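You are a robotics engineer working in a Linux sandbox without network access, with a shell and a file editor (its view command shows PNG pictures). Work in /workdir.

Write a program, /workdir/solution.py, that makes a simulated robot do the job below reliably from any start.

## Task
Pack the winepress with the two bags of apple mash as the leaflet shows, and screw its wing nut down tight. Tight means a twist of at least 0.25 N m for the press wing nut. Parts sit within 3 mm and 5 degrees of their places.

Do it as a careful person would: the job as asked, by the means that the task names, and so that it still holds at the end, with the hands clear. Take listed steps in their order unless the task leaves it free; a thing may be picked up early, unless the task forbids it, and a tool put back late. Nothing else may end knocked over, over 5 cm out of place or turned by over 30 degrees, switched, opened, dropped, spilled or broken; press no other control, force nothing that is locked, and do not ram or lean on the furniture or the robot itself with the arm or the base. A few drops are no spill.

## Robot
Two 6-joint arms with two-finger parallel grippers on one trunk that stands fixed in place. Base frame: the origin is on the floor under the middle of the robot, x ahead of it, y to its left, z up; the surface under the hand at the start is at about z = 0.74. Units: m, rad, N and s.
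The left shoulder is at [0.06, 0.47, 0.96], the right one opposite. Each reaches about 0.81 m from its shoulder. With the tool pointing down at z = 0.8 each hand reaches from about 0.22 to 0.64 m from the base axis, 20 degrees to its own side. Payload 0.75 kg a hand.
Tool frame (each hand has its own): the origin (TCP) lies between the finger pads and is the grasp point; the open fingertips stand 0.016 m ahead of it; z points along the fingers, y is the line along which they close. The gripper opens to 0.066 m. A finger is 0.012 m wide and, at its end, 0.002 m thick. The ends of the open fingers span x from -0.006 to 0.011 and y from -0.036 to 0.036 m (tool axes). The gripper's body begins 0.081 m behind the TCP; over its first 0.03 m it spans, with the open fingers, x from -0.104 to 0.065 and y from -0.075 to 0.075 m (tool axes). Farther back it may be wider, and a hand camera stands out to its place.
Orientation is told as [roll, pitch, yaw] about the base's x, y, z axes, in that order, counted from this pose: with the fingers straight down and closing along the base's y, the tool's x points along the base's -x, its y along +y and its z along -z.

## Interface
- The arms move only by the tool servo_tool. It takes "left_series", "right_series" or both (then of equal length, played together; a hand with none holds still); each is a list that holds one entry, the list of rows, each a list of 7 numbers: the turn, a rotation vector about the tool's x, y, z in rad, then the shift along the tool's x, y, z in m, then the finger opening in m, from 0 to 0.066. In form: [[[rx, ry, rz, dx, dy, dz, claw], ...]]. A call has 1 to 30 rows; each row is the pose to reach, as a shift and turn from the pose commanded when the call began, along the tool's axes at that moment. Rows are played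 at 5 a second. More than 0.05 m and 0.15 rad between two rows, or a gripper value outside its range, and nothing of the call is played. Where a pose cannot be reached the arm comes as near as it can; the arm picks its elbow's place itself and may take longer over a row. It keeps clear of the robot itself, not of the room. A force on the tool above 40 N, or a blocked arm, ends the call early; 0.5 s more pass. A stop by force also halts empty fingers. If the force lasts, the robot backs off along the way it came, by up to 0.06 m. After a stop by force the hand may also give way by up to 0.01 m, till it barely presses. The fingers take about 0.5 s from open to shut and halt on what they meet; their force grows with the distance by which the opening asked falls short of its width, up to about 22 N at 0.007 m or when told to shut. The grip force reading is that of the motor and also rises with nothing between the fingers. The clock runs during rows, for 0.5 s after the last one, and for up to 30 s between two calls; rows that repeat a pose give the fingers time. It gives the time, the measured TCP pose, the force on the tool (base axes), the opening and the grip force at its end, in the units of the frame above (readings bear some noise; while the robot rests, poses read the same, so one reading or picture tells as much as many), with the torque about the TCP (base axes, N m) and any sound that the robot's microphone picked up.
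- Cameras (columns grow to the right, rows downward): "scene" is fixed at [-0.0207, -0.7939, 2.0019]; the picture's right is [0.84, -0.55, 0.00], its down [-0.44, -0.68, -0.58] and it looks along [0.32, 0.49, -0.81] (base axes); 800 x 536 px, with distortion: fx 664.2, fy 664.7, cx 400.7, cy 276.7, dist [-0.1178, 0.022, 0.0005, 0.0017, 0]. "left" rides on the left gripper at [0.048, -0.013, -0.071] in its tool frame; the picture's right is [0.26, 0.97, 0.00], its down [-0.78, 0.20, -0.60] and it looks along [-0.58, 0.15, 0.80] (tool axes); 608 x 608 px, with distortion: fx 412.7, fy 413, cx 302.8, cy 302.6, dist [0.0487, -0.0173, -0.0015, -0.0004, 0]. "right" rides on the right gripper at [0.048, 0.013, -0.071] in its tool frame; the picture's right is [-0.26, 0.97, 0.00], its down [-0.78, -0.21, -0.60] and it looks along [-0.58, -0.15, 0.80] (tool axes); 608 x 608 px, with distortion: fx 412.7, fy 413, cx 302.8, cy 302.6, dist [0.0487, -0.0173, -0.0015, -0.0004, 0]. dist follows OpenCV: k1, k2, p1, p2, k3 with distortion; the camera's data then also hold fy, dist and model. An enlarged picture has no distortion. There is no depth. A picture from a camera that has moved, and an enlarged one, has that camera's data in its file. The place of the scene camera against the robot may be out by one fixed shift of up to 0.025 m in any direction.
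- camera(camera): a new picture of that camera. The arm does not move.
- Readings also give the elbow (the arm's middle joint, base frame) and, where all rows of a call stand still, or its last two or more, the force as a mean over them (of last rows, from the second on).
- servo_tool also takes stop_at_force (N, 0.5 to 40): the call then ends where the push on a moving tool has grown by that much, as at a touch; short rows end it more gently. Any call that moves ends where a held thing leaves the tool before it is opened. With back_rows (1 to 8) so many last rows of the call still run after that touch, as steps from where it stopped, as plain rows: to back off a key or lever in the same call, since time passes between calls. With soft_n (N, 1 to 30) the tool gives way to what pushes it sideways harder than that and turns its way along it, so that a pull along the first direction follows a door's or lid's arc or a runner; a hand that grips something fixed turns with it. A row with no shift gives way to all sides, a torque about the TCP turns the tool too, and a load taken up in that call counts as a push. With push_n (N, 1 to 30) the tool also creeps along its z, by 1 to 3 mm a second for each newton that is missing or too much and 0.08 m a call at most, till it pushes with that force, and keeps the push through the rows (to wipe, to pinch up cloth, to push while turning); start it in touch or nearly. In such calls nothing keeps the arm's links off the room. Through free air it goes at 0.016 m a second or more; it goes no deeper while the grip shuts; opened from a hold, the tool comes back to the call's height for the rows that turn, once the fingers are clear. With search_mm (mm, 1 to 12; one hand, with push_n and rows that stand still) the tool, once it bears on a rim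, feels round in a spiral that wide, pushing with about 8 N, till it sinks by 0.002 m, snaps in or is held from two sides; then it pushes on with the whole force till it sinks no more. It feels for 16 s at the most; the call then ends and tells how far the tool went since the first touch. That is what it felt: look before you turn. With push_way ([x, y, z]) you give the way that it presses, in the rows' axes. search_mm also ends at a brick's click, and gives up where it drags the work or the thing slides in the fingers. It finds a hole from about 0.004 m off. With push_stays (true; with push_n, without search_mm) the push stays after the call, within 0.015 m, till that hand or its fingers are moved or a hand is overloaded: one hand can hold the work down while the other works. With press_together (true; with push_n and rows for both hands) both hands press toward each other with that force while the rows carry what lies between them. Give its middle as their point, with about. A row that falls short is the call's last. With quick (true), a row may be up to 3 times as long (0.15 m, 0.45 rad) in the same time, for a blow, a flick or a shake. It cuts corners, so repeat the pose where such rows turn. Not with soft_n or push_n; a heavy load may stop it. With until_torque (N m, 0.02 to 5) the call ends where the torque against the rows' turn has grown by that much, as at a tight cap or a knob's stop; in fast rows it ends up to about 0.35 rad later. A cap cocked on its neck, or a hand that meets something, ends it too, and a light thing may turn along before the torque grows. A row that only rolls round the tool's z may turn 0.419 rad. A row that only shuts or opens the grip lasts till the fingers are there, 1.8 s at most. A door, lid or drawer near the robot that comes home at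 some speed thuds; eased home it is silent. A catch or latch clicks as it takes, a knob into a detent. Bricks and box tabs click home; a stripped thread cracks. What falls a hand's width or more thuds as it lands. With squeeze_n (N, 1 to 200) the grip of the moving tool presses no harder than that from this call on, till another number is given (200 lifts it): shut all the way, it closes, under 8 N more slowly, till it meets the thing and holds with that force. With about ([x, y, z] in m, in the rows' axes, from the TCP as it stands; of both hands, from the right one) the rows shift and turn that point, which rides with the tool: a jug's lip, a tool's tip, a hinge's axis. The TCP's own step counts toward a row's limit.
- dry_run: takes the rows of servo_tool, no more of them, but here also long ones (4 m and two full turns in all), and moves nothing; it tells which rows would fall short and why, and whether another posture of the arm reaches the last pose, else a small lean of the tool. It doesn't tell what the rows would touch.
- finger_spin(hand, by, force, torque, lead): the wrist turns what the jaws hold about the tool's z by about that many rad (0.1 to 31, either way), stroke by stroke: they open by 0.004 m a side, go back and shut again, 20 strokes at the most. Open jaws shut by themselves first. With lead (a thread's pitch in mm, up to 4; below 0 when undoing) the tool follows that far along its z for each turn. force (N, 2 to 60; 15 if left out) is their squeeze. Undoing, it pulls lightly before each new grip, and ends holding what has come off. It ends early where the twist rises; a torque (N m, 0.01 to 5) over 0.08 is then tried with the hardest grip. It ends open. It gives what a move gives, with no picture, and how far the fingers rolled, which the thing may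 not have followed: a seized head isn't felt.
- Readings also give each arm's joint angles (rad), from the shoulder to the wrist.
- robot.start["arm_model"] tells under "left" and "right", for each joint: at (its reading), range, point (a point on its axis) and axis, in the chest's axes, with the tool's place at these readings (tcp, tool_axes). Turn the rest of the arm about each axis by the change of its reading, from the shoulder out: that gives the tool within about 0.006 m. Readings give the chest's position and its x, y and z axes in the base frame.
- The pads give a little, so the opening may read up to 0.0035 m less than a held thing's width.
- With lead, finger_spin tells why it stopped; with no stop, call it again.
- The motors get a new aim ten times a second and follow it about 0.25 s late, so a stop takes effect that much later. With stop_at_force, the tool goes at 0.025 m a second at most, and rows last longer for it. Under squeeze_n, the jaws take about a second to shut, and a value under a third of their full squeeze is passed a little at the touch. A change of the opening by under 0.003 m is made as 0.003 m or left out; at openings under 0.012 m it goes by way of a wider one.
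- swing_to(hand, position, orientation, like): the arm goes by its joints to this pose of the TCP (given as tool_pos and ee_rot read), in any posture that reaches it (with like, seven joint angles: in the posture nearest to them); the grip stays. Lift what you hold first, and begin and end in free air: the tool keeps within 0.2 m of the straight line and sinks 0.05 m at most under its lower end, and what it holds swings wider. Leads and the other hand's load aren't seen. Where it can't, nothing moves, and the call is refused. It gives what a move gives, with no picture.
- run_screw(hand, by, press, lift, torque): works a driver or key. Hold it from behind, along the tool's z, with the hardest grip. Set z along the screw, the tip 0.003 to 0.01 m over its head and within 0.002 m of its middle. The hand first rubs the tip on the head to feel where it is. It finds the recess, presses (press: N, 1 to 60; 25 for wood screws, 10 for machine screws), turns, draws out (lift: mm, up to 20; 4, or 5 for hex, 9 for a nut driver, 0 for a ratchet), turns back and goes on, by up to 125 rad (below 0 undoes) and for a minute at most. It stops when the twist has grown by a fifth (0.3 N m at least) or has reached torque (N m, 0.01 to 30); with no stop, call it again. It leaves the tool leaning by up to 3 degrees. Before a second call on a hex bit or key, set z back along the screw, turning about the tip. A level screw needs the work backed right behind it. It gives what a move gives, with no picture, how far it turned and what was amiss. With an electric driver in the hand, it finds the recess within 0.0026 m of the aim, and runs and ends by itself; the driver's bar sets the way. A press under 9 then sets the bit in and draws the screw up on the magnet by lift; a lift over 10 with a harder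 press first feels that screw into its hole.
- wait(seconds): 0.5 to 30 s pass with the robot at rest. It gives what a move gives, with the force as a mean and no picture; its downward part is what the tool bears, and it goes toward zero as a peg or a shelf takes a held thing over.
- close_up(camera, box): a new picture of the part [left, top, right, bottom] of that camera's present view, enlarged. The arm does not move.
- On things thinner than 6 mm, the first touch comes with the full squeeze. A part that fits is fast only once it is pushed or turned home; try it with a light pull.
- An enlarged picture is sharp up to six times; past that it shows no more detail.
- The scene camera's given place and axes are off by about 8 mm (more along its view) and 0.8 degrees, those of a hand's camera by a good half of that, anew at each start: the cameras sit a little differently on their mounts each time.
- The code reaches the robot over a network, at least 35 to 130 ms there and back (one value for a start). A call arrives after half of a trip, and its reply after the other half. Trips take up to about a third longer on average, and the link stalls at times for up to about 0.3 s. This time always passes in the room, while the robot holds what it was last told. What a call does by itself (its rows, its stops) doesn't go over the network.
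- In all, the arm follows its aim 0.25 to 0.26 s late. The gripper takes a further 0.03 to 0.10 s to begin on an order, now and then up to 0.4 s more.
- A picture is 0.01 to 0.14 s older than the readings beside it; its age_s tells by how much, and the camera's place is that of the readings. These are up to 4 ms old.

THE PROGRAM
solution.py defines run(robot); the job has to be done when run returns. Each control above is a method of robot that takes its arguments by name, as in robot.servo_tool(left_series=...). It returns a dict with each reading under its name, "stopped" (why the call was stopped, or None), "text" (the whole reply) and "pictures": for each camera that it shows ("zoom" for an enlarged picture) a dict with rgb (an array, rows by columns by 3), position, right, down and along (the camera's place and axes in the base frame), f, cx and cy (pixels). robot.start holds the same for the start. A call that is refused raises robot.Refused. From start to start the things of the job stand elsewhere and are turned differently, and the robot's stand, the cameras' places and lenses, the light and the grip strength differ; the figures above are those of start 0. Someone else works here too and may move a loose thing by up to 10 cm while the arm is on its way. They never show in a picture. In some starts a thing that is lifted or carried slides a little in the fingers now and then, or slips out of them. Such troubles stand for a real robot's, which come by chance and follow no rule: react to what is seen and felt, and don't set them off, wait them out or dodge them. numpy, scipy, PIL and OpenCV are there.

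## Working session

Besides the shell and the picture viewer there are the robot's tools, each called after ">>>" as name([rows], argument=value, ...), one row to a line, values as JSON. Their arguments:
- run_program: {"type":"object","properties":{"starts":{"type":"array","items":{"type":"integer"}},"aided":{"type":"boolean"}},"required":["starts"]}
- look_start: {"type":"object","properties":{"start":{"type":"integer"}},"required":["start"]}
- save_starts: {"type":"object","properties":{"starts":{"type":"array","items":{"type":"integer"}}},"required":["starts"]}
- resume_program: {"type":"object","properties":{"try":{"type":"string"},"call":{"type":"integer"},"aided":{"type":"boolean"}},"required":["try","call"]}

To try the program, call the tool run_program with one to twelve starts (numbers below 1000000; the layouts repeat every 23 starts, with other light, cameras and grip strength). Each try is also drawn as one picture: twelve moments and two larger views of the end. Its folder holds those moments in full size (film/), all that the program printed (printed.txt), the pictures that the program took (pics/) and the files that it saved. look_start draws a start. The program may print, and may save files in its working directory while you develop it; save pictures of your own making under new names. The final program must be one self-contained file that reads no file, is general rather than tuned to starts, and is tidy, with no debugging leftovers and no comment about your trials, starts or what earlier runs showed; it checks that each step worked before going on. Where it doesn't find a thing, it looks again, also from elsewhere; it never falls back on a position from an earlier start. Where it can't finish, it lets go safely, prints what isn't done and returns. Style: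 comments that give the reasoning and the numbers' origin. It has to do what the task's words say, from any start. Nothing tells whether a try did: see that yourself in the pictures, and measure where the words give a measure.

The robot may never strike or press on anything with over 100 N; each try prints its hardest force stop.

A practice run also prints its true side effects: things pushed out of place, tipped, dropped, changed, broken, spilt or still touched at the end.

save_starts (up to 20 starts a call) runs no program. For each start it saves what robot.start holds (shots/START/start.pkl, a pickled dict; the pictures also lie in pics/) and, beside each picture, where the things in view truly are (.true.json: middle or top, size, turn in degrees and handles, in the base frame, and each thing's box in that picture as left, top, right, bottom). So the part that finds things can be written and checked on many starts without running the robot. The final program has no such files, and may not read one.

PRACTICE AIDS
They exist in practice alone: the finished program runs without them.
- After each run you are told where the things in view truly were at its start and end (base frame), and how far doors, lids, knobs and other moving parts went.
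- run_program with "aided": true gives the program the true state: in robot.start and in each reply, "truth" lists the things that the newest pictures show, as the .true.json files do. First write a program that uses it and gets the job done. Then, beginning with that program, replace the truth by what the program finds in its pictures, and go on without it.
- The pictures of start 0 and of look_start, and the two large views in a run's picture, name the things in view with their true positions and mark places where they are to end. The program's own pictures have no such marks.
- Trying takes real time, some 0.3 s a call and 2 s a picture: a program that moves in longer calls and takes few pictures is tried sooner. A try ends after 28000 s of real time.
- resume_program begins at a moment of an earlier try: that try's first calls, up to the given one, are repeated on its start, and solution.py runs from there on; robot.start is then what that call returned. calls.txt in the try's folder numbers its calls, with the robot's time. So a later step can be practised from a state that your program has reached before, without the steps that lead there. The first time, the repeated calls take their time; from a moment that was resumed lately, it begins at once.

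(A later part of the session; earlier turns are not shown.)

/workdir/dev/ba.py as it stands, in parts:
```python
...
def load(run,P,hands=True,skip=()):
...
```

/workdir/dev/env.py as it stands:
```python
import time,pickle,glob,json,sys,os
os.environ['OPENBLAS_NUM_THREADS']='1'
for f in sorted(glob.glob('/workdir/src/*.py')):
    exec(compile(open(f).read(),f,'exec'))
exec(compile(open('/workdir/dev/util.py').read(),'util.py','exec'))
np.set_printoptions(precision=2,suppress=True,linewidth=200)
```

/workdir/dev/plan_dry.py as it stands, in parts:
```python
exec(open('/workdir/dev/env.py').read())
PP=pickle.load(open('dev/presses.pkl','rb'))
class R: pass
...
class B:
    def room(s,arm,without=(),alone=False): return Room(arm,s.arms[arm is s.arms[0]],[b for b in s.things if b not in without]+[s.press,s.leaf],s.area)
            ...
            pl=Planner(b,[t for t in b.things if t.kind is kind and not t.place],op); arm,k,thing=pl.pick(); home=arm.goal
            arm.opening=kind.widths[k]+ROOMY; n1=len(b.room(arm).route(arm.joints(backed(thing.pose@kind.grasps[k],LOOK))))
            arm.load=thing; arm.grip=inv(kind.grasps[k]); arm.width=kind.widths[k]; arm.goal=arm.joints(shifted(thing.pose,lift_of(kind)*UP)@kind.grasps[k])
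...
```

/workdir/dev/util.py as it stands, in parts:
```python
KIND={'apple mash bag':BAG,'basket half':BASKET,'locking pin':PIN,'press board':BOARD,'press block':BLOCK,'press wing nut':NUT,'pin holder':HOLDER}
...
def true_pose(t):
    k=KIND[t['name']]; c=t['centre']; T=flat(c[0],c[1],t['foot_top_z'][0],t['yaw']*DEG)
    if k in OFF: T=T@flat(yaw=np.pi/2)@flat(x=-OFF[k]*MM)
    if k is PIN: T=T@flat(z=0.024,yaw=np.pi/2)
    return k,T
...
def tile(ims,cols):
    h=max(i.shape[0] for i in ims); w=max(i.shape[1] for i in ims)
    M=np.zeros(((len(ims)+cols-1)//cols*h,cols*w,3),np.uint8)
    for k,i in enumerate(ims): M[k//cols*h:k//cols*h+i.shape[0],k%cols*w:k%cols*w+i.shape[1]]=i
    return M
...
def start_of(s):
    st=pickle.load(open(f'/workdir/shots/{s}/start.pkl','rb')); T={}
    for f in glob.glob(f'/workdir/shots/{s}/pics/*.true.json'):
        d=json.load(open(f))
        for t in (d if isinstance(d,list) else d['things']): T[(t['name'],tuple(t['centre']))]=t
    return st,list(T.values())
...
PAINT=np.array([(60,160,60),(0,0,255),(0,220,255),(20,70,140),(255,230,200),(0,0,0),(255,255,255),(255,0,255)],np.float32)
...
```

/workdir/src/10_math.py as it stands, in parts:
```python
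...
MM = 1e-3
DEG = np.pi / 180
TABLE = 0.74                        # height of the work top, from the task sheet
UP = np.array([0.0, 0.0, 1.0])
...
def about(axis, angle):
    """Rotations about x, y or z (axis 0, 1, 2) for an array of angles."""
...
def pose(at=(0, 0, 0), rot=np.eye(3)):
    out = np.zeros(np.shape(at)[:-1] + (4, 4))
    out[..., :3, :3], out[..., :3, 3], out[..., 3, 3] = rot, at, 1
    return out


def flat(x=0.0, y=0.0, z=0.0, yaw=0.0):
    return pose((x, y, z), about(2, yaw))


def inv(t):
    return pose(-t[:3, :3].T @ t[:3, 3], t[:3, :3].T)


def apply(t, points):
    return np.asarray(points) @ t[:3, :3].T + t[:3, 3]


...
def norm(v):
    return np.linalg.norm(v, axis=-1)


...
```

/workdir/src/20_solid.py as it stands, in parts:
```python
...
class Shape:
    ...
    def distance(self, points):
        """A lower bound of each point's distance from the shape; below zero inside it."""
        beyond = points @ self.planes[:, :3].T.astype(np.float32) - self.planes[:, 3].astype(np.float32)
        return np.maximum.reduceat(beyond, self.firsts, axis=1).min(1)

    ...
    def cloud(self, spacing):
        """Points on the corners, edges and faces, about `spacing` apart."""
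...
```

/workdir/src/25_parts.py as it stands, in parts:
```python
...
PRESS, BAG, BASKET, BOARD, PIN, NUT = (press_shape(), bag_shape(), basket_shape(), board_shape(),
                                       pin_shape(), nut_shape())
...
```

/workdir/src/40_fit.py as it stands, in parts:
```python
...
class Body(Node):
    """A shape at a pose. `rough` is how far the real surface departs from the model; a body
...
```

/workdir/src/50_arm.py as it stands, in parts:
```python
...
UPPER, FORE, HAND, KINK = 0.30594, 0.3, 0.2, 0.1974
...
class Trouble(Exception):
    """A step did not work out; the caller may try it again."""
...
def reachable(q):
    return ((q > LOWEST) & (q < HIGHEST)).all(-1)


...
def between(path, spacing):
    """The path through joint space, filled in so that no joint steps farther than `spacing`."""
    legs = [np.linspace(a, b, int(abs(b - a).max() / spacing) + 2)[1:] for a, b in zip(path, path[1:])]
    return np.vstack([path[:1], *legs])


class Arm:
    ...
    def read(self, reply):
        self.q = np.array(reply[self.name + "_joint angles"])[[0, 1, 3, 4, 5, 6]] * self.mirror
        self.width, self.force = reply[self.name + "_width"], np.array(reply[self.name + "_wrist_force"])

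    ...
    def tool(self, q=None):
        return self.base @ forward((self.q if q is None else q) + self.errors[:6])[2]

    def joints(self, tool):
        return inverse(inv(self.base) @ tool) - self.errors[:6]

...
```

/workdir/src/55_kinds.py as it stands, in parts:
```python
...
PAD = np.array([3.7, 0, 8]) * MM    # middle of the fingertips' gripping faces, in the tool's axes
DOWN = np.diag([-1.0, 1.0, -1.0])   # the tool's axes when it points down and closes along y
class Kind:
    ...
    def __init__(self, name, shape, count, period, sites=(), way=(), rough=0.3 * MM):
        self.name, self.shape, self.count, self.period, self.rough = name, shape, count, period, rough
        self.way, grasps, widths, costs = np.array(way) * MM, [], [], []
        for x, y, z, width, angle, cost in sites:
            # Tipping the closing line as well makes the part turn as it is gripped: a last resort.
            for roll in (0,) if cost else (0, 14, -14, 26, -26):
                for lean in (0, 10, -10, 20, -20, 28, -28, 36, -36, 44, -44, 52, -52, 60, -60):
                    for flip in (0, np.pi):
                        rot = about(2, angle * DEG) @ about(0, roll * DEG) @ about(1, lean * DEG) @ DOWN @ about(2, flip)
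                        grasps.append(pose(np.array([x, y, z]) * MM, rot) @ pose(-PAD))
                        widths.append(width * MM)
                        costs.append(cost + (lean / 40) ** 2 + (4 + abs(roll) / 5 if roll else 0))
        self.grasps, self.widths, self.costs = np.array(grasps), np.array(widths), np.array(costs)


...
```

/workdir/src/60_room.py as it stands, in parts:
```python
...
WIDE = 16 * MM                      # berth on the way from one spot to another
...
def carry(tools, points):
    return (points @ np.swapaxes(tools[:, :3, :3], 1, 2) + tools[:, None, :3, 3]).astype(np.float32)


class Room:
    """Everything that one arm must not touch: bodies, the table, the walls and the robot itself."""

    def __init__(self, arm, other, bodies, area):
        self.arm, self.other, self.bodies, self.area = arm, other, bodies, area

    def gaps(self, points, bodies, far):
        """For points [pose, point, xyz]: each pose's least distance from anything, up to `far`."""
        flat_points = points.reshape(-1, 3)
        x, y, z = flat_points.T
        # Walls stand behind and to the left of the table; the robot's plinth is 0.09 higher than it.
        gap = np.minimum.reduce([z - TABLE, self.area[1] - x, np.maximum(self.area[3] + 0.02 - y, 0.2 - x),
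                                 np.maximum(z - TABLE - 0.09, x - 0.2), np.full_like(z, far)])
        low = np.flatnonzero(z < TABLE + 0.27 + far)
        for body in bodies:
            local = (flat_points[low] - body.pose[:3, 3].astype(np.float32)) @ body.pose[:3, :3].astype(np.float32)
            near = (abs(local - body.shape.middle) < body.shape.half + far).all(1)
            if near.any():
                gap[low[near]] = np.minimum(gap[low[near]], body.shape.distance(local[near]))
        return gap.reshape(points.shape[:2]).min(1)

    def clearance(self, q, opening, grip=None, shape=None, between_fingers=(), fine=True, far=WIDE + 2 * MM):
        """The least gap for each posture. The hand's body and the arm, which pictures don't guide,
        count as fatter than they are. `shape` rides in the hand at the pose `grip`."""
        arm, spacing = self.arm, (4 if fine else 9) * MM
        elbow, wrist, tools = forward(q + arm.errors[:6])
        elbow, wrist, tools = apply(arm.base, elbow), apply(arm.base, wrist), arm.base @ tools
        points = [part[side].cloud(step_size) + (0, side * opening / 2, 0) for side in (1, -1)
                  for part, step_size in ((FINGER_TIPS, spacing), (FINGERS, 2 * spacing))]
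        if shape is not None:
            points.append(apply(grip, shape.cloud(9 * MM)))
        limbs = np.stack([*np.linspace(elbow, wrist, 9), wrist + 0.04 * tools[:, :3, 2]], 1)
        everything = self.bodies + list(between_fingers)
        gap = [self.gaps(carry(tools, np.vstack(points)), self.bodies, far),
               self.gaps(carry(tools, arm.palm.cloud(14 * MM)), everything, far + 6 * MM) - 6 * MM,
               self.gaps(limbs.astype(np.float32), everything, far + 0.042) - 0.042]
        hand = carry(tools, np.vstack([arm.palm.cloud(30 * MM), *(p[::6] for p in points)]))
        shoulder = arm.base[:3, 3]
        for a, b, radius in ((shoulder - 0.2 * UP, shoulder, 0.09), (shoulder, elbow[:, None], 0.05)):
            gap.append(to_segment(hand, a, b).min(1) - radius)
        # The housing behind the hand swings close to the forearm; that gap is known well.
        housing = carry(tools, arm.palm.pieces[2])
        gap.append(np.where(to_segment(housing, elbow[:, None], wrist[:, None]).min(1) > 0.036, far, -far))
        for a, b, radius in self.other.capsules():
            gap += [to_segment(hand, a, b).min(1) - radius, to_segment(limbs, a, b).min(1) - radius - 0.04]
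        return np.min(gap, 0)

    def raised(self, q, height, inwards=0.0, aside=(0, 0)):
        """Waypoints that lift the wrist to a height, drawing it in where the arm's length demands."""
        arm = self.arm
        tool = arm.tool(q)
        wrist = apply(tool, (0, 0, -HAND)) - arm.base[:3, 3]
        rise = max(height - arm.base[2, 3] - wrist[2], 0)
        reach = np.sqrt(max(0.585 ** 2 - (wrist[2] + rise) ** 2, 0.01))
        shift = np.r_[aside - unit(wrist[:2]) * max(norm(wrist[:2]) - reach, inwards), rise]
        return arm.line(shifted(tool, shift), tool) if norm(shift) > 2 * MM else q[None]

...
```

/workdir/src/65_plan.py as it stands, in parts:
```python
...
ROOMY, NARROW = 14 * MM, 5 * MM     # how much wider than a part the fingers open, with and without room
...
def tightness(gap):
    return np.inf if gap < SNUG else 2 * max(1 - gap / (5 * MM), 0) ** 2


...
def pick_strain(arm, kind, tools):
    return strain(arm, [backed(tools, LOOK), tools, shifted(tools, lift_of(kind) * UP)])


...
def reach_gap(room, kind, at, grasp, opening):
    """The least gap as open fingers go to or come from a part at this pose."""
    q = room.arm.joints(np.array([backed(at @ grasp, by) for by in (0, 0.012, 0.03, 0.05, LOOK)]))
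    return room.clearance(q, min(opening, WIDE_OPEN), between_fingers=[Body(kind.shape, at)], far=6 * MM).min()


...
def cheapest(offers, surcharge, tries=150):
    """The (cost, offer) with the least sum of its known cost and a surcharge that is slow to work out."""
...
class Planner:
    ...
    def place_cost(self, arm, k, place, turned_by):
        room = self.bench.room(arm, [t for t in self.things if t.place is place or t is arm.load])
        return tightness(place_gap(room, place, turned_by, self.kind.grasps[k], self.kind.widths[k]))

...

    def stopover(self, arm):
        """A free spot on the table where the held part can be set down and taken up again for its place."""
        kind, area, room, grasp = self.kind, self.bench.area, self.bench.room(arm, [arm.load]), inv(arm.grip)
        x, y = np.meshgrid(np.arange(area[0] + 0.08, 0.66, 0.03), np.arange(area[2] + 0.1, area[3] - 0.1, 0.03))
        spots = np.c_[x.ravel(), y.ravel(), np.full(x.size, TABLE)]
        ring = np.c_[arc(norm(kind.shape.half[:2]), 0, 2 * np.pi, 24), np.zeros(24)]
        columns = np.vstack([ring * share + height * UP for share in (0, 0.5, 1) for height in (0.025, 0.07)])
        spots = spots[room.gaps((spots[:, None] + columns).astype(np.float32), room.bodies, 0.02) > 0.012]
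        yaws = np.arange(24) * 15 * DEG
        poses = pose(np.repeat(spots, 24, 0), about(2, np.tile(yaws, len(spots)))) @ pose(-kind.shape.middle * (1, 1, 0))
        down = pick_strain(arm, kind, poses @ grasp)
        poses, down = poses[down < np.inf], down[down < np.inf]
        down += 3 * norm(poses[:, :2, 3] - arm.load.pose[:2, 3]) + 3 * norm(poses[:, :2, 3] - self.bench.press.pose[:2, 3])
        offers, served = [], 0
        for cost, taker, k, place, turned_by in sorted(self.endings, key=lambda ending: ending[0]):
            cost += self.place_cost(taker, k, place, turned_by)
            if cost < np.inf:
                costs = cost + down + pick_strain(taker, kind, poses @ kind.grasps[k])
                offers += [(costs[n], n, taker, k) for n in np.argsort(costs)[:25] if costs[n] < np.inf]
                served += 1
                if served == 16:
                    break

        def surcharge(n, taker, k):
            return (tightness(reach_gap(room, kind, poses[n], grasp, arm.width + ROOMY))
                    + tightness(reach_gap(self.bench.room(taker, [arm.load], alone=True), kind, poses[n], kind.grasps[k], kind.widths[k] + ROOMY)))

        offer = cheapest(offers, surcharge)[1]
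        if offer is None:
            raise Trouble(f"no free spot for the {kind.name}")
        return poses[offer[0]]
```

```bash
cd /workdir && cat > /tmp/b.py <<'EOF'
src=open('/workdir/dev/plan_dry.py').read()
head,tail=src.split("for s in map(int,sys.argv[1:]):")
exec(head)
_r=Room.route
def route(self,goal,berth=WIDE):
    try: return _r(self,goal,berth)
    except Trouble:
        arm=self.arm; ends=np.array([arm.goal,goal]); load=(arm.grip,arm.load.shape) if arm.load else (None,None); op=arm.width if arm.load else arm.opening
        print('FAIL',arm.name,'load',arm.load and arm.load.kind.name,'ends',ends,arm.tool(ends)[:,:3,3],'gaps',self.clearance(ends,op,*load,fine=False)*1e3)
        hs=arm.tool(ends)[:, 2] @ (0, 0, -HAND, 1)
        for h in np.arange(hs.min(),hs.max()+.27,.06):
            up,down=(self.raised(q,h) for q in ends)
            if up is None or down is None: print(round(h,2),up is None,down is None); continue
            print(round(h,2),[ (self.clearance(between(l,0.1),op,*load,fine=False)*1e3).round().astype(int).tolist() if len(l)>1 else None for l in (up,np.array([up[-1],down[-1]]),down[::-1])])
        raise
Room.route=route
exec("for s in map(int,sys.argv[1:]):"+tail)
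EOF
timeout 280 python3 /tmp/b.py 17 5 0 11 2>&1 | cut -c1-260
```

```text
FAIL right load bag ends [[ 1.13  0.65  1.48 -0.39  0.86 -1.89]
 [ 0.52  0.81  0.88  0.32  1.29  2.02]] [[ 0.33 -0.02  0.81]
 [ 0.54 -0.13  0.9 ]] gaps [18.    5.73]
1.0 [None, [18, 18, 16, 8, 0, -1, -2, -1, -1, -2, -1, -1, -2, -1, -1, -2, -2, -3, -3, -12, -5, -4, -4, -7, -11, -9, -5, -7, -8, -10, -10, -10, -8, -5, -5, -6, -6, -3, 3, 7, 6], None]
1.06 [[18, 18, 18, 18, 18, 18, 18, 18], [18, 18, 18, 14, 9, 4, 1, -1, 0, -2, -1, -2, -1, -2, -2, -1, -2, -2, -2, -9, -4, -1, 0, -2, -3, -2, -3, -6, -6, -5, -10, -7, -7, -6, -4, -5, -6, -3, 2, 7, 6], None]
1.12 [[18, 18, 18, 18, 18, 18, 18, 18, 18, 18, 18, 18, 18, 18], [18, 18, 18, 18, 18, 18, 18, 18, 18, 18, 18, 18, 18, 18, 18, 18, 18, 18, 18, 18, 18, 17, 10, 5, 5, 5, 3, -4, -3, -6, -6, -5, -6, -3, -6, -5, -5, -6, -3, 2, 9, 14], [14, 13, 7, 6, 6]]
1.18 [[18, 18, 18, 18, 18, 18, 18, 18, 18, 18, 18, 18, 18, 18, 18, 18, 18, 18, 18, 18], [18, 18, 18, 18, 18, 18, 18, 18, 18, 18, 18, 18, 18, 18, 18, 18, 18, 18, 18, 18, 18, 18, 18, 18, 18, 16, 8, 2, -3, -5, -3, -4, -3, -2, -2, -2, -2, -4, -3, -3, -5, -2, 4], [
1.24 [[18, 18, 18, 18, 18, 18, 18, 18, 18, 18, 18, 18, 18, 18, 18, 18, 18, 18, 18, 18, 18, 18, 18, 18, 18, 18], [18, 18, 18, 18, 18, 18, 18, 18, 18, 18, 18, 18, 18, 18, 18, 18, 18, 18, 18, 18, 18, 18, 18, 18, 18, 18, 18, 18, 18, 18, 18, 18, 18, 18, 18, 18, 18,
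1.3 [[18, 18, 18, 18, 18, 18, 18, 18, 18, 18, 18, 18, 18, 18, 18, 18, 18, 18, 18, 18, 18, 18, 18, 18, 18, 18, 18, 18, 18, 18, 18, 18], [18, 18, 18, 18, 18, 18, 18, 18, 18, 18, 18, 18, 18, 18, 18, 18, 18, 18, 18, 18, 18, 18, 18, 18, 18, 18, 18, 18, 18, 18, 18, 
17 0.5 -0.1 5s !!! no clear way for the right arm
FAIL left load bag ends [[-0.6   0.78  1.32 -0.21  1.64 -0.31]
 [-0.59  0.98  0.63 -0.55  1.2  -2.05]] [[0.37 0.21 0.82]
 [0.54 0.03 0.9 ]] gaps [14.38 16.38]
0.98 [None, [14, 15, 13, 11, 11, 11, 12, 14, 16, 5, -1, -5, -7, -18, -19, -18, -3, -1, 11], [11, 16]]
1.04 [[14, 18, 18, 18, 18, 18, 18], [18, 18, 18, 18, 15, 13, 18, 18, 15, -1, -1, -2, -15, -19, -20, -6, -2, 11], [11, 16]]
1.1 [[14, 18, 18, 18, 18, 18, 18, 18, 18, 18, 18, 18, 18, 18], [18, 18, 18, 18, 18, 18, 18, 18, 18, 18, 18, 9, -8, -16, -15, -7, -4, 5], [5, 8, 11, 14, 16]]
1.16 [[14, 18, 18, 18, 18, 18, 18, 18, 18, 18, 18, 18, 18, 18, 18, 18, 18, 18, 18], [18, 18, 18, 18, 18, 18, 18, 18, 18, 18, 18, 18, 18, 18, 14, -1, -1, -6], [-6, -6, -5, -2, 1, 3, 6, 9, 11, 14, 16]]
1.22 True False
1.28 True False
5 0.5 -0.0 3s bag l lean28; !!! no clear way for the left arm
FAIL right load bag ends [[ 1.15  0.82  1.18 -0.49  0.87  1.16]
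 [ 0.49  0.78  0.96  0.46  1.19 -1.21]] [[ 0.37  0.04  0.82]
 [ 0.54 -0.12  0.9 ]] gaps [18.    7.39]
0.99 [None, [18, 17, 16, 14, 13, 12, 11, 3, -2, -6, -4, -12, -14, -11, -13, -15, -17, -20, -20, -14, -7, -6, -3, -3, 7], None]
1.05 [[18, 18, 18, 18, 18, 18, 18, 18], [18, 18, 18, 18, 18, 18, 12, 4, 0, -1, -2, -9, -10, -12, -16, -17, -17, -20, -17, -7, -6, -4, -3, 7], None]
1.11 [[18, 18, 18, 18, 18, 18, 18, 18, 18, 18, 18, 18, 18, 18], [18, 18, 18, 18, 18, 18, 18, 18, 18, 18, 14, 5, -3, -9, -7, -7, -7, -6, -3, -4, -5, -4, 8], [8, 8, 8, 7, 7]]
1.17 [[18, 18, 18, 18, 18, 18, 18, 18, 18, 18, 18, 18, 18, 18, 18, 18, 18, 18, 18, 18], [18, 18, 18, 18, 18, 18, 18, 18, 18, 18, 18, 18, 18, 18, 14, 3, -6, -2, -4, -4, 5, 13], [13, 13, 13, 12, 10, 9, 9, 8, 8, 8, 7]]
1.23 [[18, 18, 18, 18, 18, 18, 18, 18, 18, 18, 18, 18, 18, 18, 18, 18, 18, 18, 18, 18, 18, 18, 18, 18, 18, 18], [18, 18, 18, 18, 18, 18, 18, 18, 18, 18, 18, 18, 18, 18, 18, 18, 18, 18, 18, 18], [18, 18, 14, 4, -1, -2, -1, 1, 2, 4, 6, 8, 9, 9, 9, 9, 7]]
1.29 [[18, 18, 18, 18, 18, 18, 18, 18, 18, 18, 18, 18, 18, 18, 18, 18, 18, 18, 18, 18, 18, 18, 18, 18, 18, 18, 18, 18, 18, 18, 18, 18], [18, 18, 18, 18, 18, 18, 18, 18, 18, 18, 18, 18, 18, 18, 18, 18, 18, 18, 18, 18], [18, 18, 18, 18, 18, 18, 18, 18, 18, 9, 0,
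0 0.5 -0.1 7s bag r lean28; bag l lean0 FERRY; !!! no clear way for the right arm
FAIL right load basket half ends [[ 0.53  1.01  0.75  0.64  1.32 -1.54]
 [ 0.91  0.8   0.7  -0.63  1.61  1.51]] [[ 0.52 -0.06  0.85]
 [ 0.49 -0.1   0.98]] gaps [ 6.1 18. ]
1.01 [None, [6, 3, -2, -3, -3, -6, -7, -8, -8, -12, -15, -14, -15, -14, -13, -10, -9, -9, -10, -11, -12, -11, -11, -13, -12, -10, -9, -7, -3, 5, 12, 18], [18, 18]]
1.07 [[6, 5, 4, 3, 2, 1, 1, 1], [1, -4, 0, 2, 0, -3, -11, -18, -19, -18, -15, -10, -9, -8, -9, -10, -9, -9, -11, -12, -13, -13, -12, -13, -12, -10, -6, 1, 7, 11, 18], [18, 18]]
1.13 [[6, 4, 3, 1, 0, -2, -3, -3, 3, 12, 18, 18, 18, 18], [18, 18, 13, 4, -2, -5, -7, -7, -8, -6, -7, -6, -7, -6, -6, -9, -11, -12, -13, -13, -13, -12, -11, -9, -7, -4, 0, 5, 7, 11, 18], [18, 18]]
1.19 [[6, 4, 2, -1, -3, -5, -7, -3, 5, 14, 18, 18, 18, 18, 18, 18, 18, 18, 18, 18], [18, 18, 18, 18, 16, 9, 2, -4, -5, -6, -4, -5, -4, -1, 2, 5, 7, 8, 8, 8, 8, 9, 10, 12, 14, 17, 18, 18, 18, 18], [18, 18, 18, 18, 18, 17, 18]]
1.25 [[6, 3, 1, -2, -5, -8, -9, -4, 3, 12, 18, 18, 18, 18, 18, 18, 18, 18, 18, 18, 18, 18, 18, 18, 18, 18, 18], [18, 18, 18, 18, 18, 18, 17, 17, 16, 14, 13, 9, 5, 1, -3, -6, -4, -4, -2, 1, 3, 7, 11, 14, 18, 18, 18, 18], [18, 18, 18, 18, 18, 18, 18, 18, 18, 18,
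1.31 [[6, 3, 0, -4, -7, -10, -10, -3, 4, 11, 15, 13, 10, 10, 16, 18, 18, 18, 18, 18, 18, 18, 18, 17, 18, 18, 18, 18, 18, 18, 18, 18, 18, 18], [18, 18, 18, 18, 18, 18, 18, 18, 18, 18, 18, 18, 18, 18, 18, 18, 18, 18, 18, 18, 18, 18, 18, 18, 18, 18, 18], [18, 18,
1.37 [[6, 2, -2, -6, -10, -11, -7, -3, 3, 10, 8, 6, 2, 5, 12, 11, 15, 18, 18, 16, 11, 8, 6, 4, 9, 18, 18, 18, 18, 18, 18, 18, 18, 18, 18, 18, 18, 18, 18, 18, 18], [18, 18, 18, 18, 18, 18, 18, 18, 18, 18, 18, 18, 18, 18, 18, 18, 18, 18, 18, 18, 18, 18, 18, 18, 
11 0.45 -0.15 13s bag r lean20; bag l lean20 FERRY; bag r lean28; baske r lean28; !!! no clear way for the right arm
```

```bash
cd /workdir && python3 - <<'EOF'
s=open('src/60_room.py').read()
i=s.index("    def raised(self")
s=s[:i]+'''    def ways_out(self, q, count, chance):
        """Postures near one: the hand raised, drawn aside and, if need be, tipped a little."""
        tool = self.arm.tool(q)
        shifts = chance.normal(0, 0.4, (count, 3)) + 0.7 * UP - 0.3 * tool[:3, 2]
        shifts *= chance.uniform(0.02, 0.28, (count, 1))
        swings = Rotation.from_rotvec(chance.normal(0, 1.2, (count, 3)) * norm(shifts)[:, None] * chance.random((count, 1)))
        others = self.arm.joints(pose(tool[:3, 3] + shifts, swings.as_matrix() @ tool[:3, :3]))
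        return np.vstack([q, others[reachable(others) & (abs(others - q).max(1) < 1.3)]])

    def route(self, goal, berth=WIDE):
        """Up to three straight legs in joint space from the arm's present goal to another."""
        arm, ends, chance = self.arm, np.array([self.arm.goal, goal]), np.random.default_rng(0)
        load = (arm.grip, arm.load.shape) if arm.load else (None, None)
        opening, end_tools = arm.width if arm.load else arm.opening, arm.tool(ends)
        end_gaps = np.minimum(self.clearance(ends, opening, *load, fine=False) - MM, 4 * MM)

        def clear(q):
            # Near either end the gap need only grow from what it is there. Elsewhere the
            # fingers stay above the tallest loose part, wherever that may have been put.
            tools = arm.tool(q)
            away = norm(tools[:, None, :3, 3] - end_tools[:, :3, 3]) + 0.06 * norm(norm(tools[:, None, :3, :3] - end_tools[:, :3, :3]))
            good = tools[:, 2, 3] > np.minimum((end_tools[:, 2, 3] - 0.004 + 0.3 * away).min(1), TABLE + 0.12)
            need = np.minimum((end_gaps + 0.12 * away).min(1), berth)
            for part in np.array_split(np.flatnonzero(good), good.sum() // 64 + 1) if good.any() else ():
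                good[part] = self.clearance(q[part], opening, *load, fine=False, far=berth + 2 * MM) >= need[part]
            return good

        def sifted(a, b, levels):
            left = np.arange(len(a))
            for share in (k / 2 ** level for level in range(1, levels + 1) for k in range(1, 2 ** level, 2)):
                left = left[clear(a[left] + share * (b[left] - a[left]))] if len(left) else left
            return left

        def length(a, b):
            return norm((a - b) * (0.5, 0.5, 0.35, 0.15, 0.2, 0.08))

        for count in (12, 40, 100, 300):
            vias = [self.ways_out(q, count, chance) for q in ends]
            vias = [v[clear(v)] for v in vias]
            vias = [v[sifted(np.tile(q, (len(v), 1)), v, 3)][:40] for q, v in zip(ends, vias)]
            a, b = np.repeat(vias[0], len(vias[1]), 0), np.tile(vias[1], (len(vias[0]), 1))
            left = sifted(a, b, 3)
            for k in left[np.argsort(length(ends[0], a[left]) + length(a[left], b[left]) + length(b[left], goal))][:30]:
                stops = [ends[0], a[k], b[k], goal]
                if clear(between(stops, 0.025)).all():
                    return [q for before, q in zip(stops, stops[1:]) if abs(q - before).max() > 0]
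            berth *= 1 if count < 100 else 0.6
        raise Trouble(f"no clear way for the {arm.name} arm")
'''
open('src/60_room.py','w').write(s)
s=open('dev/plan_dry.py').read()
s=s.replace("n1=len(b.room(arm).route(","n1=len(b.room(arm).route(")
open('dev/plan_dry.py','w').write(s)
EOF
(timeout 500 python3 dev/plan_dry.py 0 1 2 3 4 5 6 7 8 9 > /tmp/o1.txt 2>&1 & timeout 500 python3 dev/plan_dry.py 10 11 12 13 14 15 16 17 18 19 > /tmp/o2.txt 2>&1; wait; cat /tmp/o1.txt /tmp/o2.txt | sed 's/lean//g; s/baske/bk/g; s/board/bd/g; s/block/bl/g')
```

```text
0 0.5 -0.1 20s bag r 28; bag l 0 FERRY; bag r 28; bk r 28; bk l 0 FERRY; bk r 36; pin r 10; pin r 36; bd l 44; bd l 0 FERRY; bd r 28; bl r 20; bl r 28; bl r 20; bl r 20; wing  r 20
1 0.45 -0.05 12s bag r 28; bag l 36; bk r 28; bk l 10 FERRY; bk r 36; pin r 0; pin r 36; bd l 28; bd l 44; bl r 20; bl r 28; bl r 20; bl r 20; wing  r 20
2 0.45 -0.1 16s bag l 36; bag r 20; bk r 28; bk r 36; pin r 0; pin r 20; bd l 44; bd l 0 FERRY; bd r 28; bl r 20; bl r 20; bl r 20; bl r 20; wing  r 20
3 0.5 -0.1 10s bag r 28; bag l 36 FERRY; bag r 28; bk r 28; !!! no free spot for the bkt half
4 0.45 -0.15 16s bag r 20; bag l 44; bk r 28; bk r 28; pin r 0; pin r 10; bd l 52; bd l 20 FERRY; bd r 20; bl r 20; bl r 20; bl r 20; bl r 20; wing  r 10
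5 0.5 -0.0 10s bag l 28; bag l 36; bk l 28; bk r 36; pin r 20; pin l 28; bd l 28; bd l 44; bl r 28; bl r 52; bl r 28; bl r 44; wing  r site[ 0.  0. 22.] 32 ROLL
6 0.55 -0.1 3s bag r 28; !!! no free spot for the bag
7 0.45 -0.15 21s bag r 20; bag r 28; bk r 28; bk l 20 FERRY; bk r 28; pin r 0; pin r 10; bd l 52; bd l 0 FERRY; bd r 28; bl r 20; bl r 20; bl r 20; bl r 10; wing  r 10
8 0.5 -0.15 21s bag r 28; bag l 10 FERRY; bag r 20; bk r 28; bk l 60; pin r 0; pin r 20; bd l 0 FERRY; bd r 28; bd l 0 FERRY; bd r 28; bl r 20; bl r 20; bl r 20; bl r 28; wing  r 20
9 0.55 -0.1 16s bag r 28; bag r 44; bk r 28; bk l 28 FERRY; bk r 36; pin r 10; pin r 44; bd l 0 FERRY; bd r 28; bd l 28 FERRY; bd r 44; bl r 20; bl r 36; bl r 28; bl r 44; wing  r 28
10 0.45 -0.1 13s bag r 20; bag l 28; bk r 28; bk l 44; pin r 0; pin r 20; bd l 36; bd l 0 FERRY; bd r 28; bl r 20; bl r 20; bl r 10; bl r 20; wing  r 20
11 0.45 -0.15 20s bag r 20; bag l 20 FERRY; bag r 28; bk r 28; bk r 36; pin r 0; pin r 10; bd l 52; bd l 10 FERRY; bd r 28; bl r 20; bl r 20; bl r 20; bl r 10; wing  r 10
12 0.5 -0.1 21s bag r 28; bag l 10 FERRY; bag r 28; bk r 28; bk l 44 FERRY; bk r 28; pin r 10; pin r 36; bd l 52; bd l 28 FERRY; bd r 28; bl r 20; bl r 20; bl r 20; bl r 20; wing  r 52
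13 0.5 -0.1 23s bag r 28; bag r 36; bk r 28; bk l 52; pin r 10; pin r 36; bd l 52; bd l 0 FERRY; bd r 28; bl r 20; bl r 28; bl r 20; bl r 28; wing  r 20
14 0.45 -0.05 19s bag l 36; bag l 0 FERRY; bag r 28; bk r 36; bk l 36; pin r 0; pin r 44; bd l 28; bd l 44; bl r 20; bl r 28; bl r 20; bl r 0 FERRY; bl r 28; wing  r 20
15 0.45 -0.1 24s bag r 20; bag l 0 FERRY; bag r 28; bk l 44; bk r 36 FERRY; bk r 28; pin r 0; pin r 20; bd l 36; bd l 0 FERRY; bd r 28; bl r 20; bl r 20; bl r 20; bl r 20; wing  r 20
16 0.5 -0.0 16s bag l 44; bag l 20 FERRY; bag l 28; bk r 28; bk l 52; pin r 20; pin r 0 FERRY; pin l 20; bd l 28; bd l 52; bl r 28; bl r 52; bl r 28; bl r 52; wing  r 36
17 0.5 -0.1 22s bag r 20; bag l 0 FERRY; bag r 28; bk r 28; bk l 52; pin r 10; pin r 36; bd l 0 FERRY; bd r 28; bd l site[28.  0. 24.] 24 ROLL FERRY; bd r 28; bl r 20; bl r 28; bl r 20; !!! no grasp reaches a bl
18 0.45 -0.05 17s bag l 28; bag r 28; bk r 28; bk l 20 FERRY; bk l 36; pin r 0; pin r 44; bd l 28; bd l 36; bl r 20; bl r 28; bl r 20; bl l 28 FERRY; bl r 28; wing  r 20
19 0.5 -0.1 20s bag l 0 FERRY; bag r 28; bag l 10 FERRY; bag r 28; bk r 28; bk l 52 FERRY; bk r 36; pin r 10; pin r 36; bd l 52; bd l 0 FERRY; bd r 28; bl r 20; bl r 28; bl r 20; !!! no grasp reaches a bl
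```

```bash
cd /workdir && cat > dev/top.py <<'EOF'
exec(open('/workdir/dev/env.py').read())
PP=pickle.load(open('dev/presses.pkl','rb'))
def top(bodies,label=''):
    im=np.full((520,900,3),230,np.uint8)
    f=lambda p:(int(450-p[1]*700),int(620-p[0]*700))
    for sd in (1,-1):
        for r in (0.3,0.5,0.585,0.7): cv2.circle(im,f((0.06,0.47*sd)),int(r*700),(180,180,180),1)
    for b in bodies:
        for c,pc in zip(b.shape.colour,b.shape.pieces):
            cv2.fillConvexPoly(im,cv2.convexHull(np.array([f(p) for p in apply(b.pose,pc)])),[int(x) for x in PAINT[c]])
    cv2.putText(im,label,(10,30),0,1,(0,0,0),2); return im
if __name__=='__main__':
    ims=[]
    for s in map(int,sys.argv[1:]):
        st,T=start_of(s); ims.append(top([Body(PRESS,flat(*PP[s],TABLE))]+[Body(*true_pose(t)) for t in T if t['name'] in KIND],str(s)))
    cv2.imwrite('v/top.png',tile(ims,2))
EOF
python3 dev/top.py 3 6 17 19
```

```text
(no output)
```

View /workdir/v/top.png

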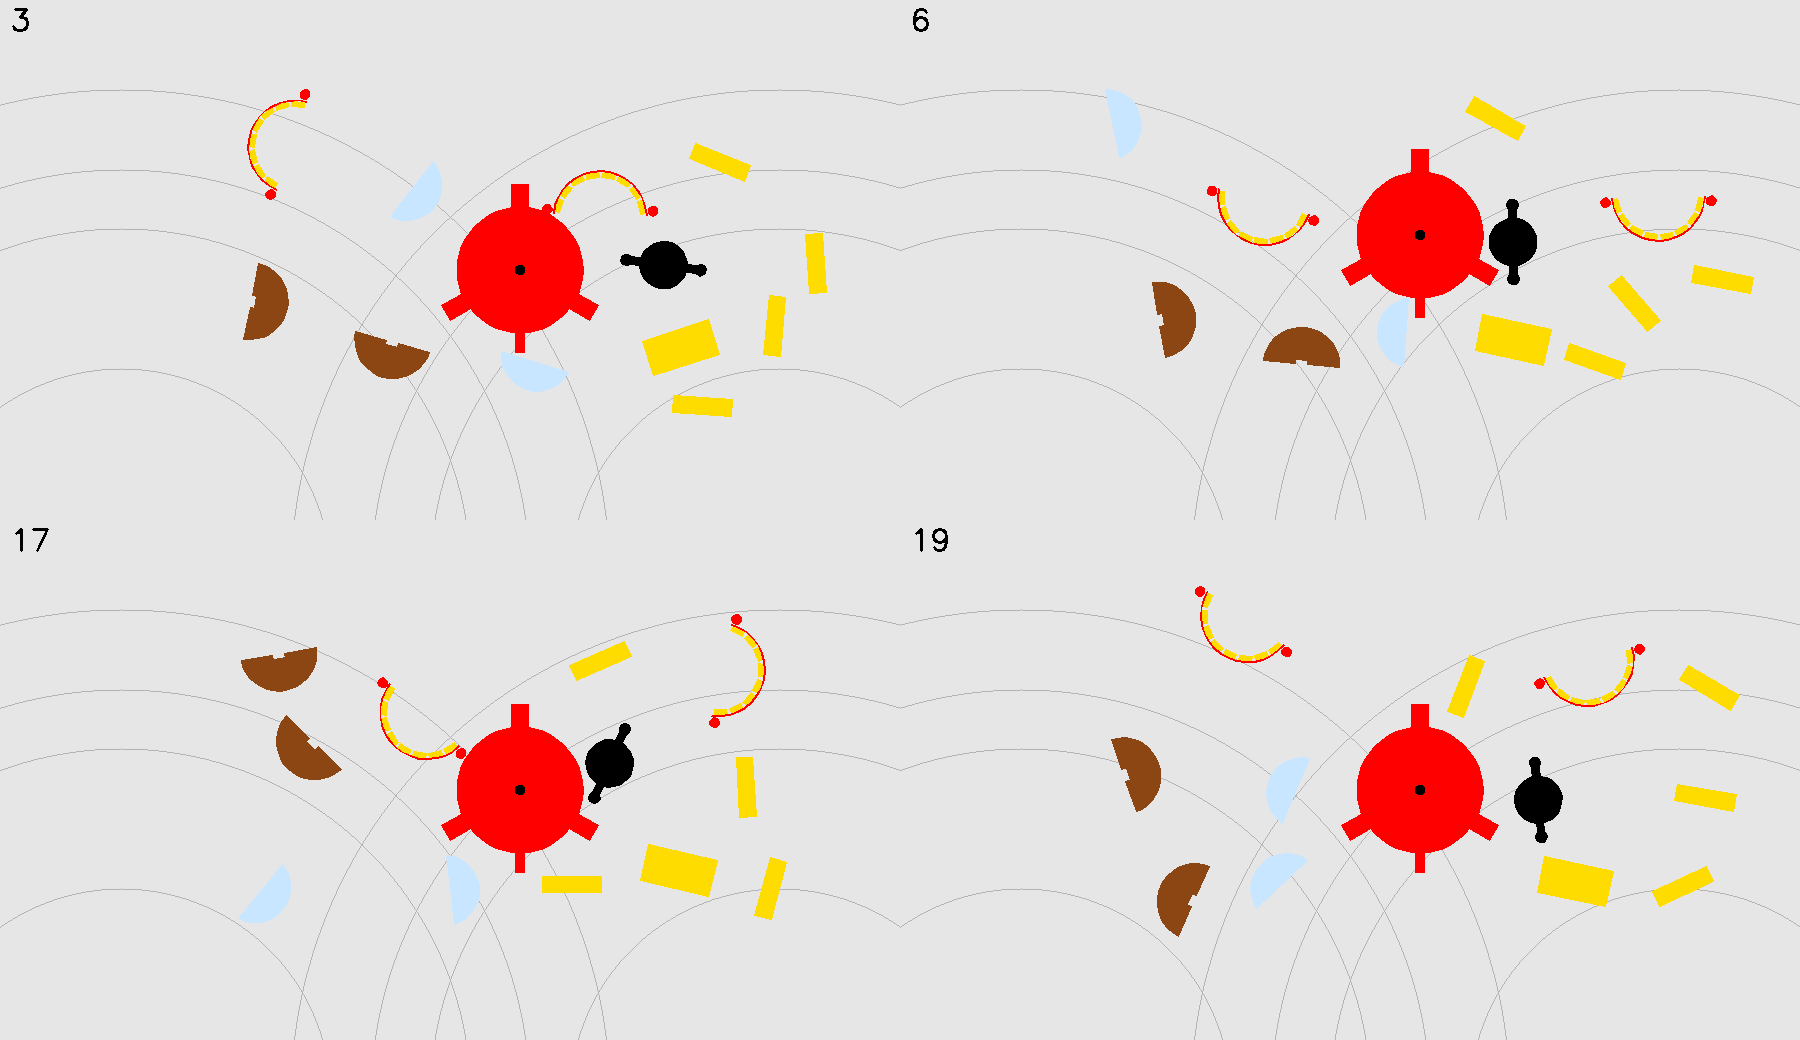

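```bash
cd /workdir && python3 - <<'EOF'
s=open('src/60_room.py').read()
old=s[s.index("    def gaps(self"):s.index("    def clearance(")]
new='''    def gaps(self, points, bodies, far):
        x, y, z = np.moveaxis(points, -1, 0)
        # Walls stand behind and to the left of the table; the robot's plinth is 0.09 higher than it.
        room = np.minimum.reduce([z - TABLE, self.area[1] - x, np.maximum(self.area[3] + 0.02 - y, 0.2 - x),
                                  np.maximum(z - TABLE - 0.09, x - 0.2)])
        return np.minimum(room.min(1), gaps_to(points, bodies, far))

'''
s=s.replace(old,new)
s=s.replace('''class Room:''','''def gaps_to(points, bodies, far):
    """For points [pose, point, xyz]: each pose's least distance from the bodies, up to `far`."""
    every = points.reshape(-1, 3)
    gap, low = np.full(len(every), far), np.flatnonzero(every[:, 2] < TABLE + 0.27 + far)
    for body in bodies:
        local = (every[low] - body.pose[:3, 3].astype(np.float32)) @ body.pose[:3, :3].astype(np.float32)
        near = np.flatnonzero((abs(local - body.shape.middle) < body.shape.half + far).all(1))
        for part in (near[k:k + 8000] for k in range(0, len(near), 8000)):
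            gap[low[part]] = np.minimum(gap[low[part]], body.shape.distance(local[part]))
    return gap.reshape(points.shape[:2]).min(1)


class Room:''')
open('src/60_room.py','w').write(s)

s=open('src/65_plan.py').read()
old=s[s.index("    def stopover("):]
new='''    def stopover(self, arm):
        """A free spot on the table where the held part can be set down and taken up again for its
        place. Failing that, the one most easily reached, from where it can be moved on once more."""
        kind, area, room, grasp = self.kind, self.bench.area, self.bench.room(arm, [arm.load]), inv(arm.grip)
        x, y, yaw = (v.ravel() for v in np.meshgrid(np.arange(area[0] + 0.04, 0.66, 0.02), np.arange(-0.45, 0.45, 0.02),
                                                    np.arange(24) * 15 * DEG))
        poses = pose(np.c_[x, y, np.full(x.size, TABLE)], about(2, yaw)) @ pose(-kind.shape.middle * (1, 1, 0))
        down = pick_strain(arm, kind, poses @ grasp)
        down += 2 * norm(poses[:, :2, 3] - arm.load.pose[:2, 3]) + 3 * norm(poses[:, :2, 3] - self.bench.press.pose[:2, 3])
        poses, down = poses[down < np.inf], down[down < np.inf]
        outline = kind.shape.cloud(9 * MM)
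        outline = outline[np.unique(np.round(outline / (14 * MM, 14 * MM, 45 * MM)), axis=0, return_index=True)[1]]
        for points in (outline[::12], outline):
            spread = carry(poses, points)
            free = (spread[..., 0].min(1) > area[0] + 0.02) & (gaps_to(spread, room.bodies, 0.012) > 0.01)
            poses, down = poses[free], down[free]

        @lru_cache(None)
        def set_down(n):
            return tightness(reach_gap(room, kind, poses[n], grasp, arm.width + ROOMY))

        def surcharge(n, taker, k):
            if set_down(n) == np.inf:
                return np.inf
            opening = kind.widths[k] + ROOMY
            return set_down(n) + tightness(reach_gap(self.bench.room(taker, [arm.load]), kind, poses[n], kind.grasps[k], opening))

        onward, served = [], 0
        for cost, taker, k, place, turned_by in sorted(self.endings, key=lambda ending: ending[0]):
            costs = cost + down + pick_strain(taker, kind, poses @ kind.grasps[k])
            if served < 20 and (costs < np.inf).any() and self.place_cost(taker, k, place, turned_by) < np.inf:
                costs += self.place_cost(taker, k, place, turned_by)
                onward += [(costs[n], n, taker, k) for n in np.argsort(costs)[:60:2] if costs[n] < np.inf]
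                served += 1
        easiest = np.argsort(kind.costs)[:1]
        nearer = [(cost + down[n], n, arm, k) for k in easiest
                  for n, cost in enumerate(pick_strain(arm, kind, poses @ kind.grasps[k]))]
        offer = cheapest(onward, surcharge, tries=400)[1] or cheapest(nearer, surcharge)[1]
        if offer is None:
            raise Trouble(f"no free spot for the {kind.name}")
        return poses[offer[0]]
'''
s=s.replace(old,new)
open('src/65_plan.py','w').write(s)

s=open('src/55_kinds.py').read()
old=s[s.index("            # Tipping the closing line"):s.index("        self.grasps, self.widths, self.costs = np")]
new='''            # Tipping the closing line as well makes the part turn as it is gripped: a last resort.
            for roll in (0,) if cost else (0, 14, -14, 25, -25, 34, -34):
                for lean in (0, 10, -10, 20, -20, 28, -28, 36, -36, 44, -44, 52, -52, 60, -60):
                    for flip in (0, np.pi):
                        rot = about(2, angle * DEG) @ about(0, roll * DEG) @ about(1, lean * DEG) @ DOWN @ about(2, flip)
                        grasps.append(pose(np.array([x, y, z + abs(roll) / 8]) * MM, rot) @ pose(-PAD))
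                        widths.append(width * MM)
                        costs.append(cost + (lean / 40) ** 2 + (4 + abs(roll) / 5 if roll else 0))
'''
s=s.replace(old,new)
open('src/55_kinds.py','w').write(s)
EOF
(timeout 500 python3 dev/plan_dry.py 3 6 > /tmp/o1.txt 2>&1 & timeout 500 python3 dev/plan_dry.py 17 19 > /tmp/o2.txt 2>&1; wait; cat /tmp/o1.txt /tmp/o2.txt | sed 's/lean//g; s/baske/bk/g; s/board/bd/g; s/block/bl/g')
```

```text
3 0.5 -0.1 13s bag r 28; bag l 36 FERRY; bag r 28; bk r 28; bk l 28 FERRY; bk r 28; pin r 10; pin r 36; bd r 28; bd l 0 FERRY; bd r 28; bl r 20; bl r 28; bl r 20; bl r 20; wing  r 20
6 0.55 -0.1 16s bag r 28; bag l 28 FERRY; bag r 36; bk r 28; bk l 20 FERRY; bk r 60; pin r 10; pin r 44; bd r 44; bd l 0 FERRY; bd r 28; bl r 20; bl r 36; bl r 28; bl r site[ 0.  0. 16.] 46 ROLL FERRY; bl r 52; wing  r site[ 0.  0. 25.] 25 ROLL
17 0.5 -0.1 18s bag r 20; bag l 0 FERRY; bag r 28; bk r 28; bk l 52; pin r 10; pin r 36; bd l 0 FERRY; bd r 28; bd l site[28.  0. 26.] 24 ROLL FERRY; !!! no clear way for the right arm
19 0.5 -0.1 26s bag l 0 FERRY; bag r 28; bag l 10 FERRY; bag r 28; bk r 28; bk l 52 FERRY; bk r 36; pin r 10; pin r 36; bd l 52; bd l 0 FERRY; bd r 28; bl r 20; bl r 28; bl r 20; bl r site[ 0.  0. 17.] 27 ROLL FERRY; !!! no free spot for the bl
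```

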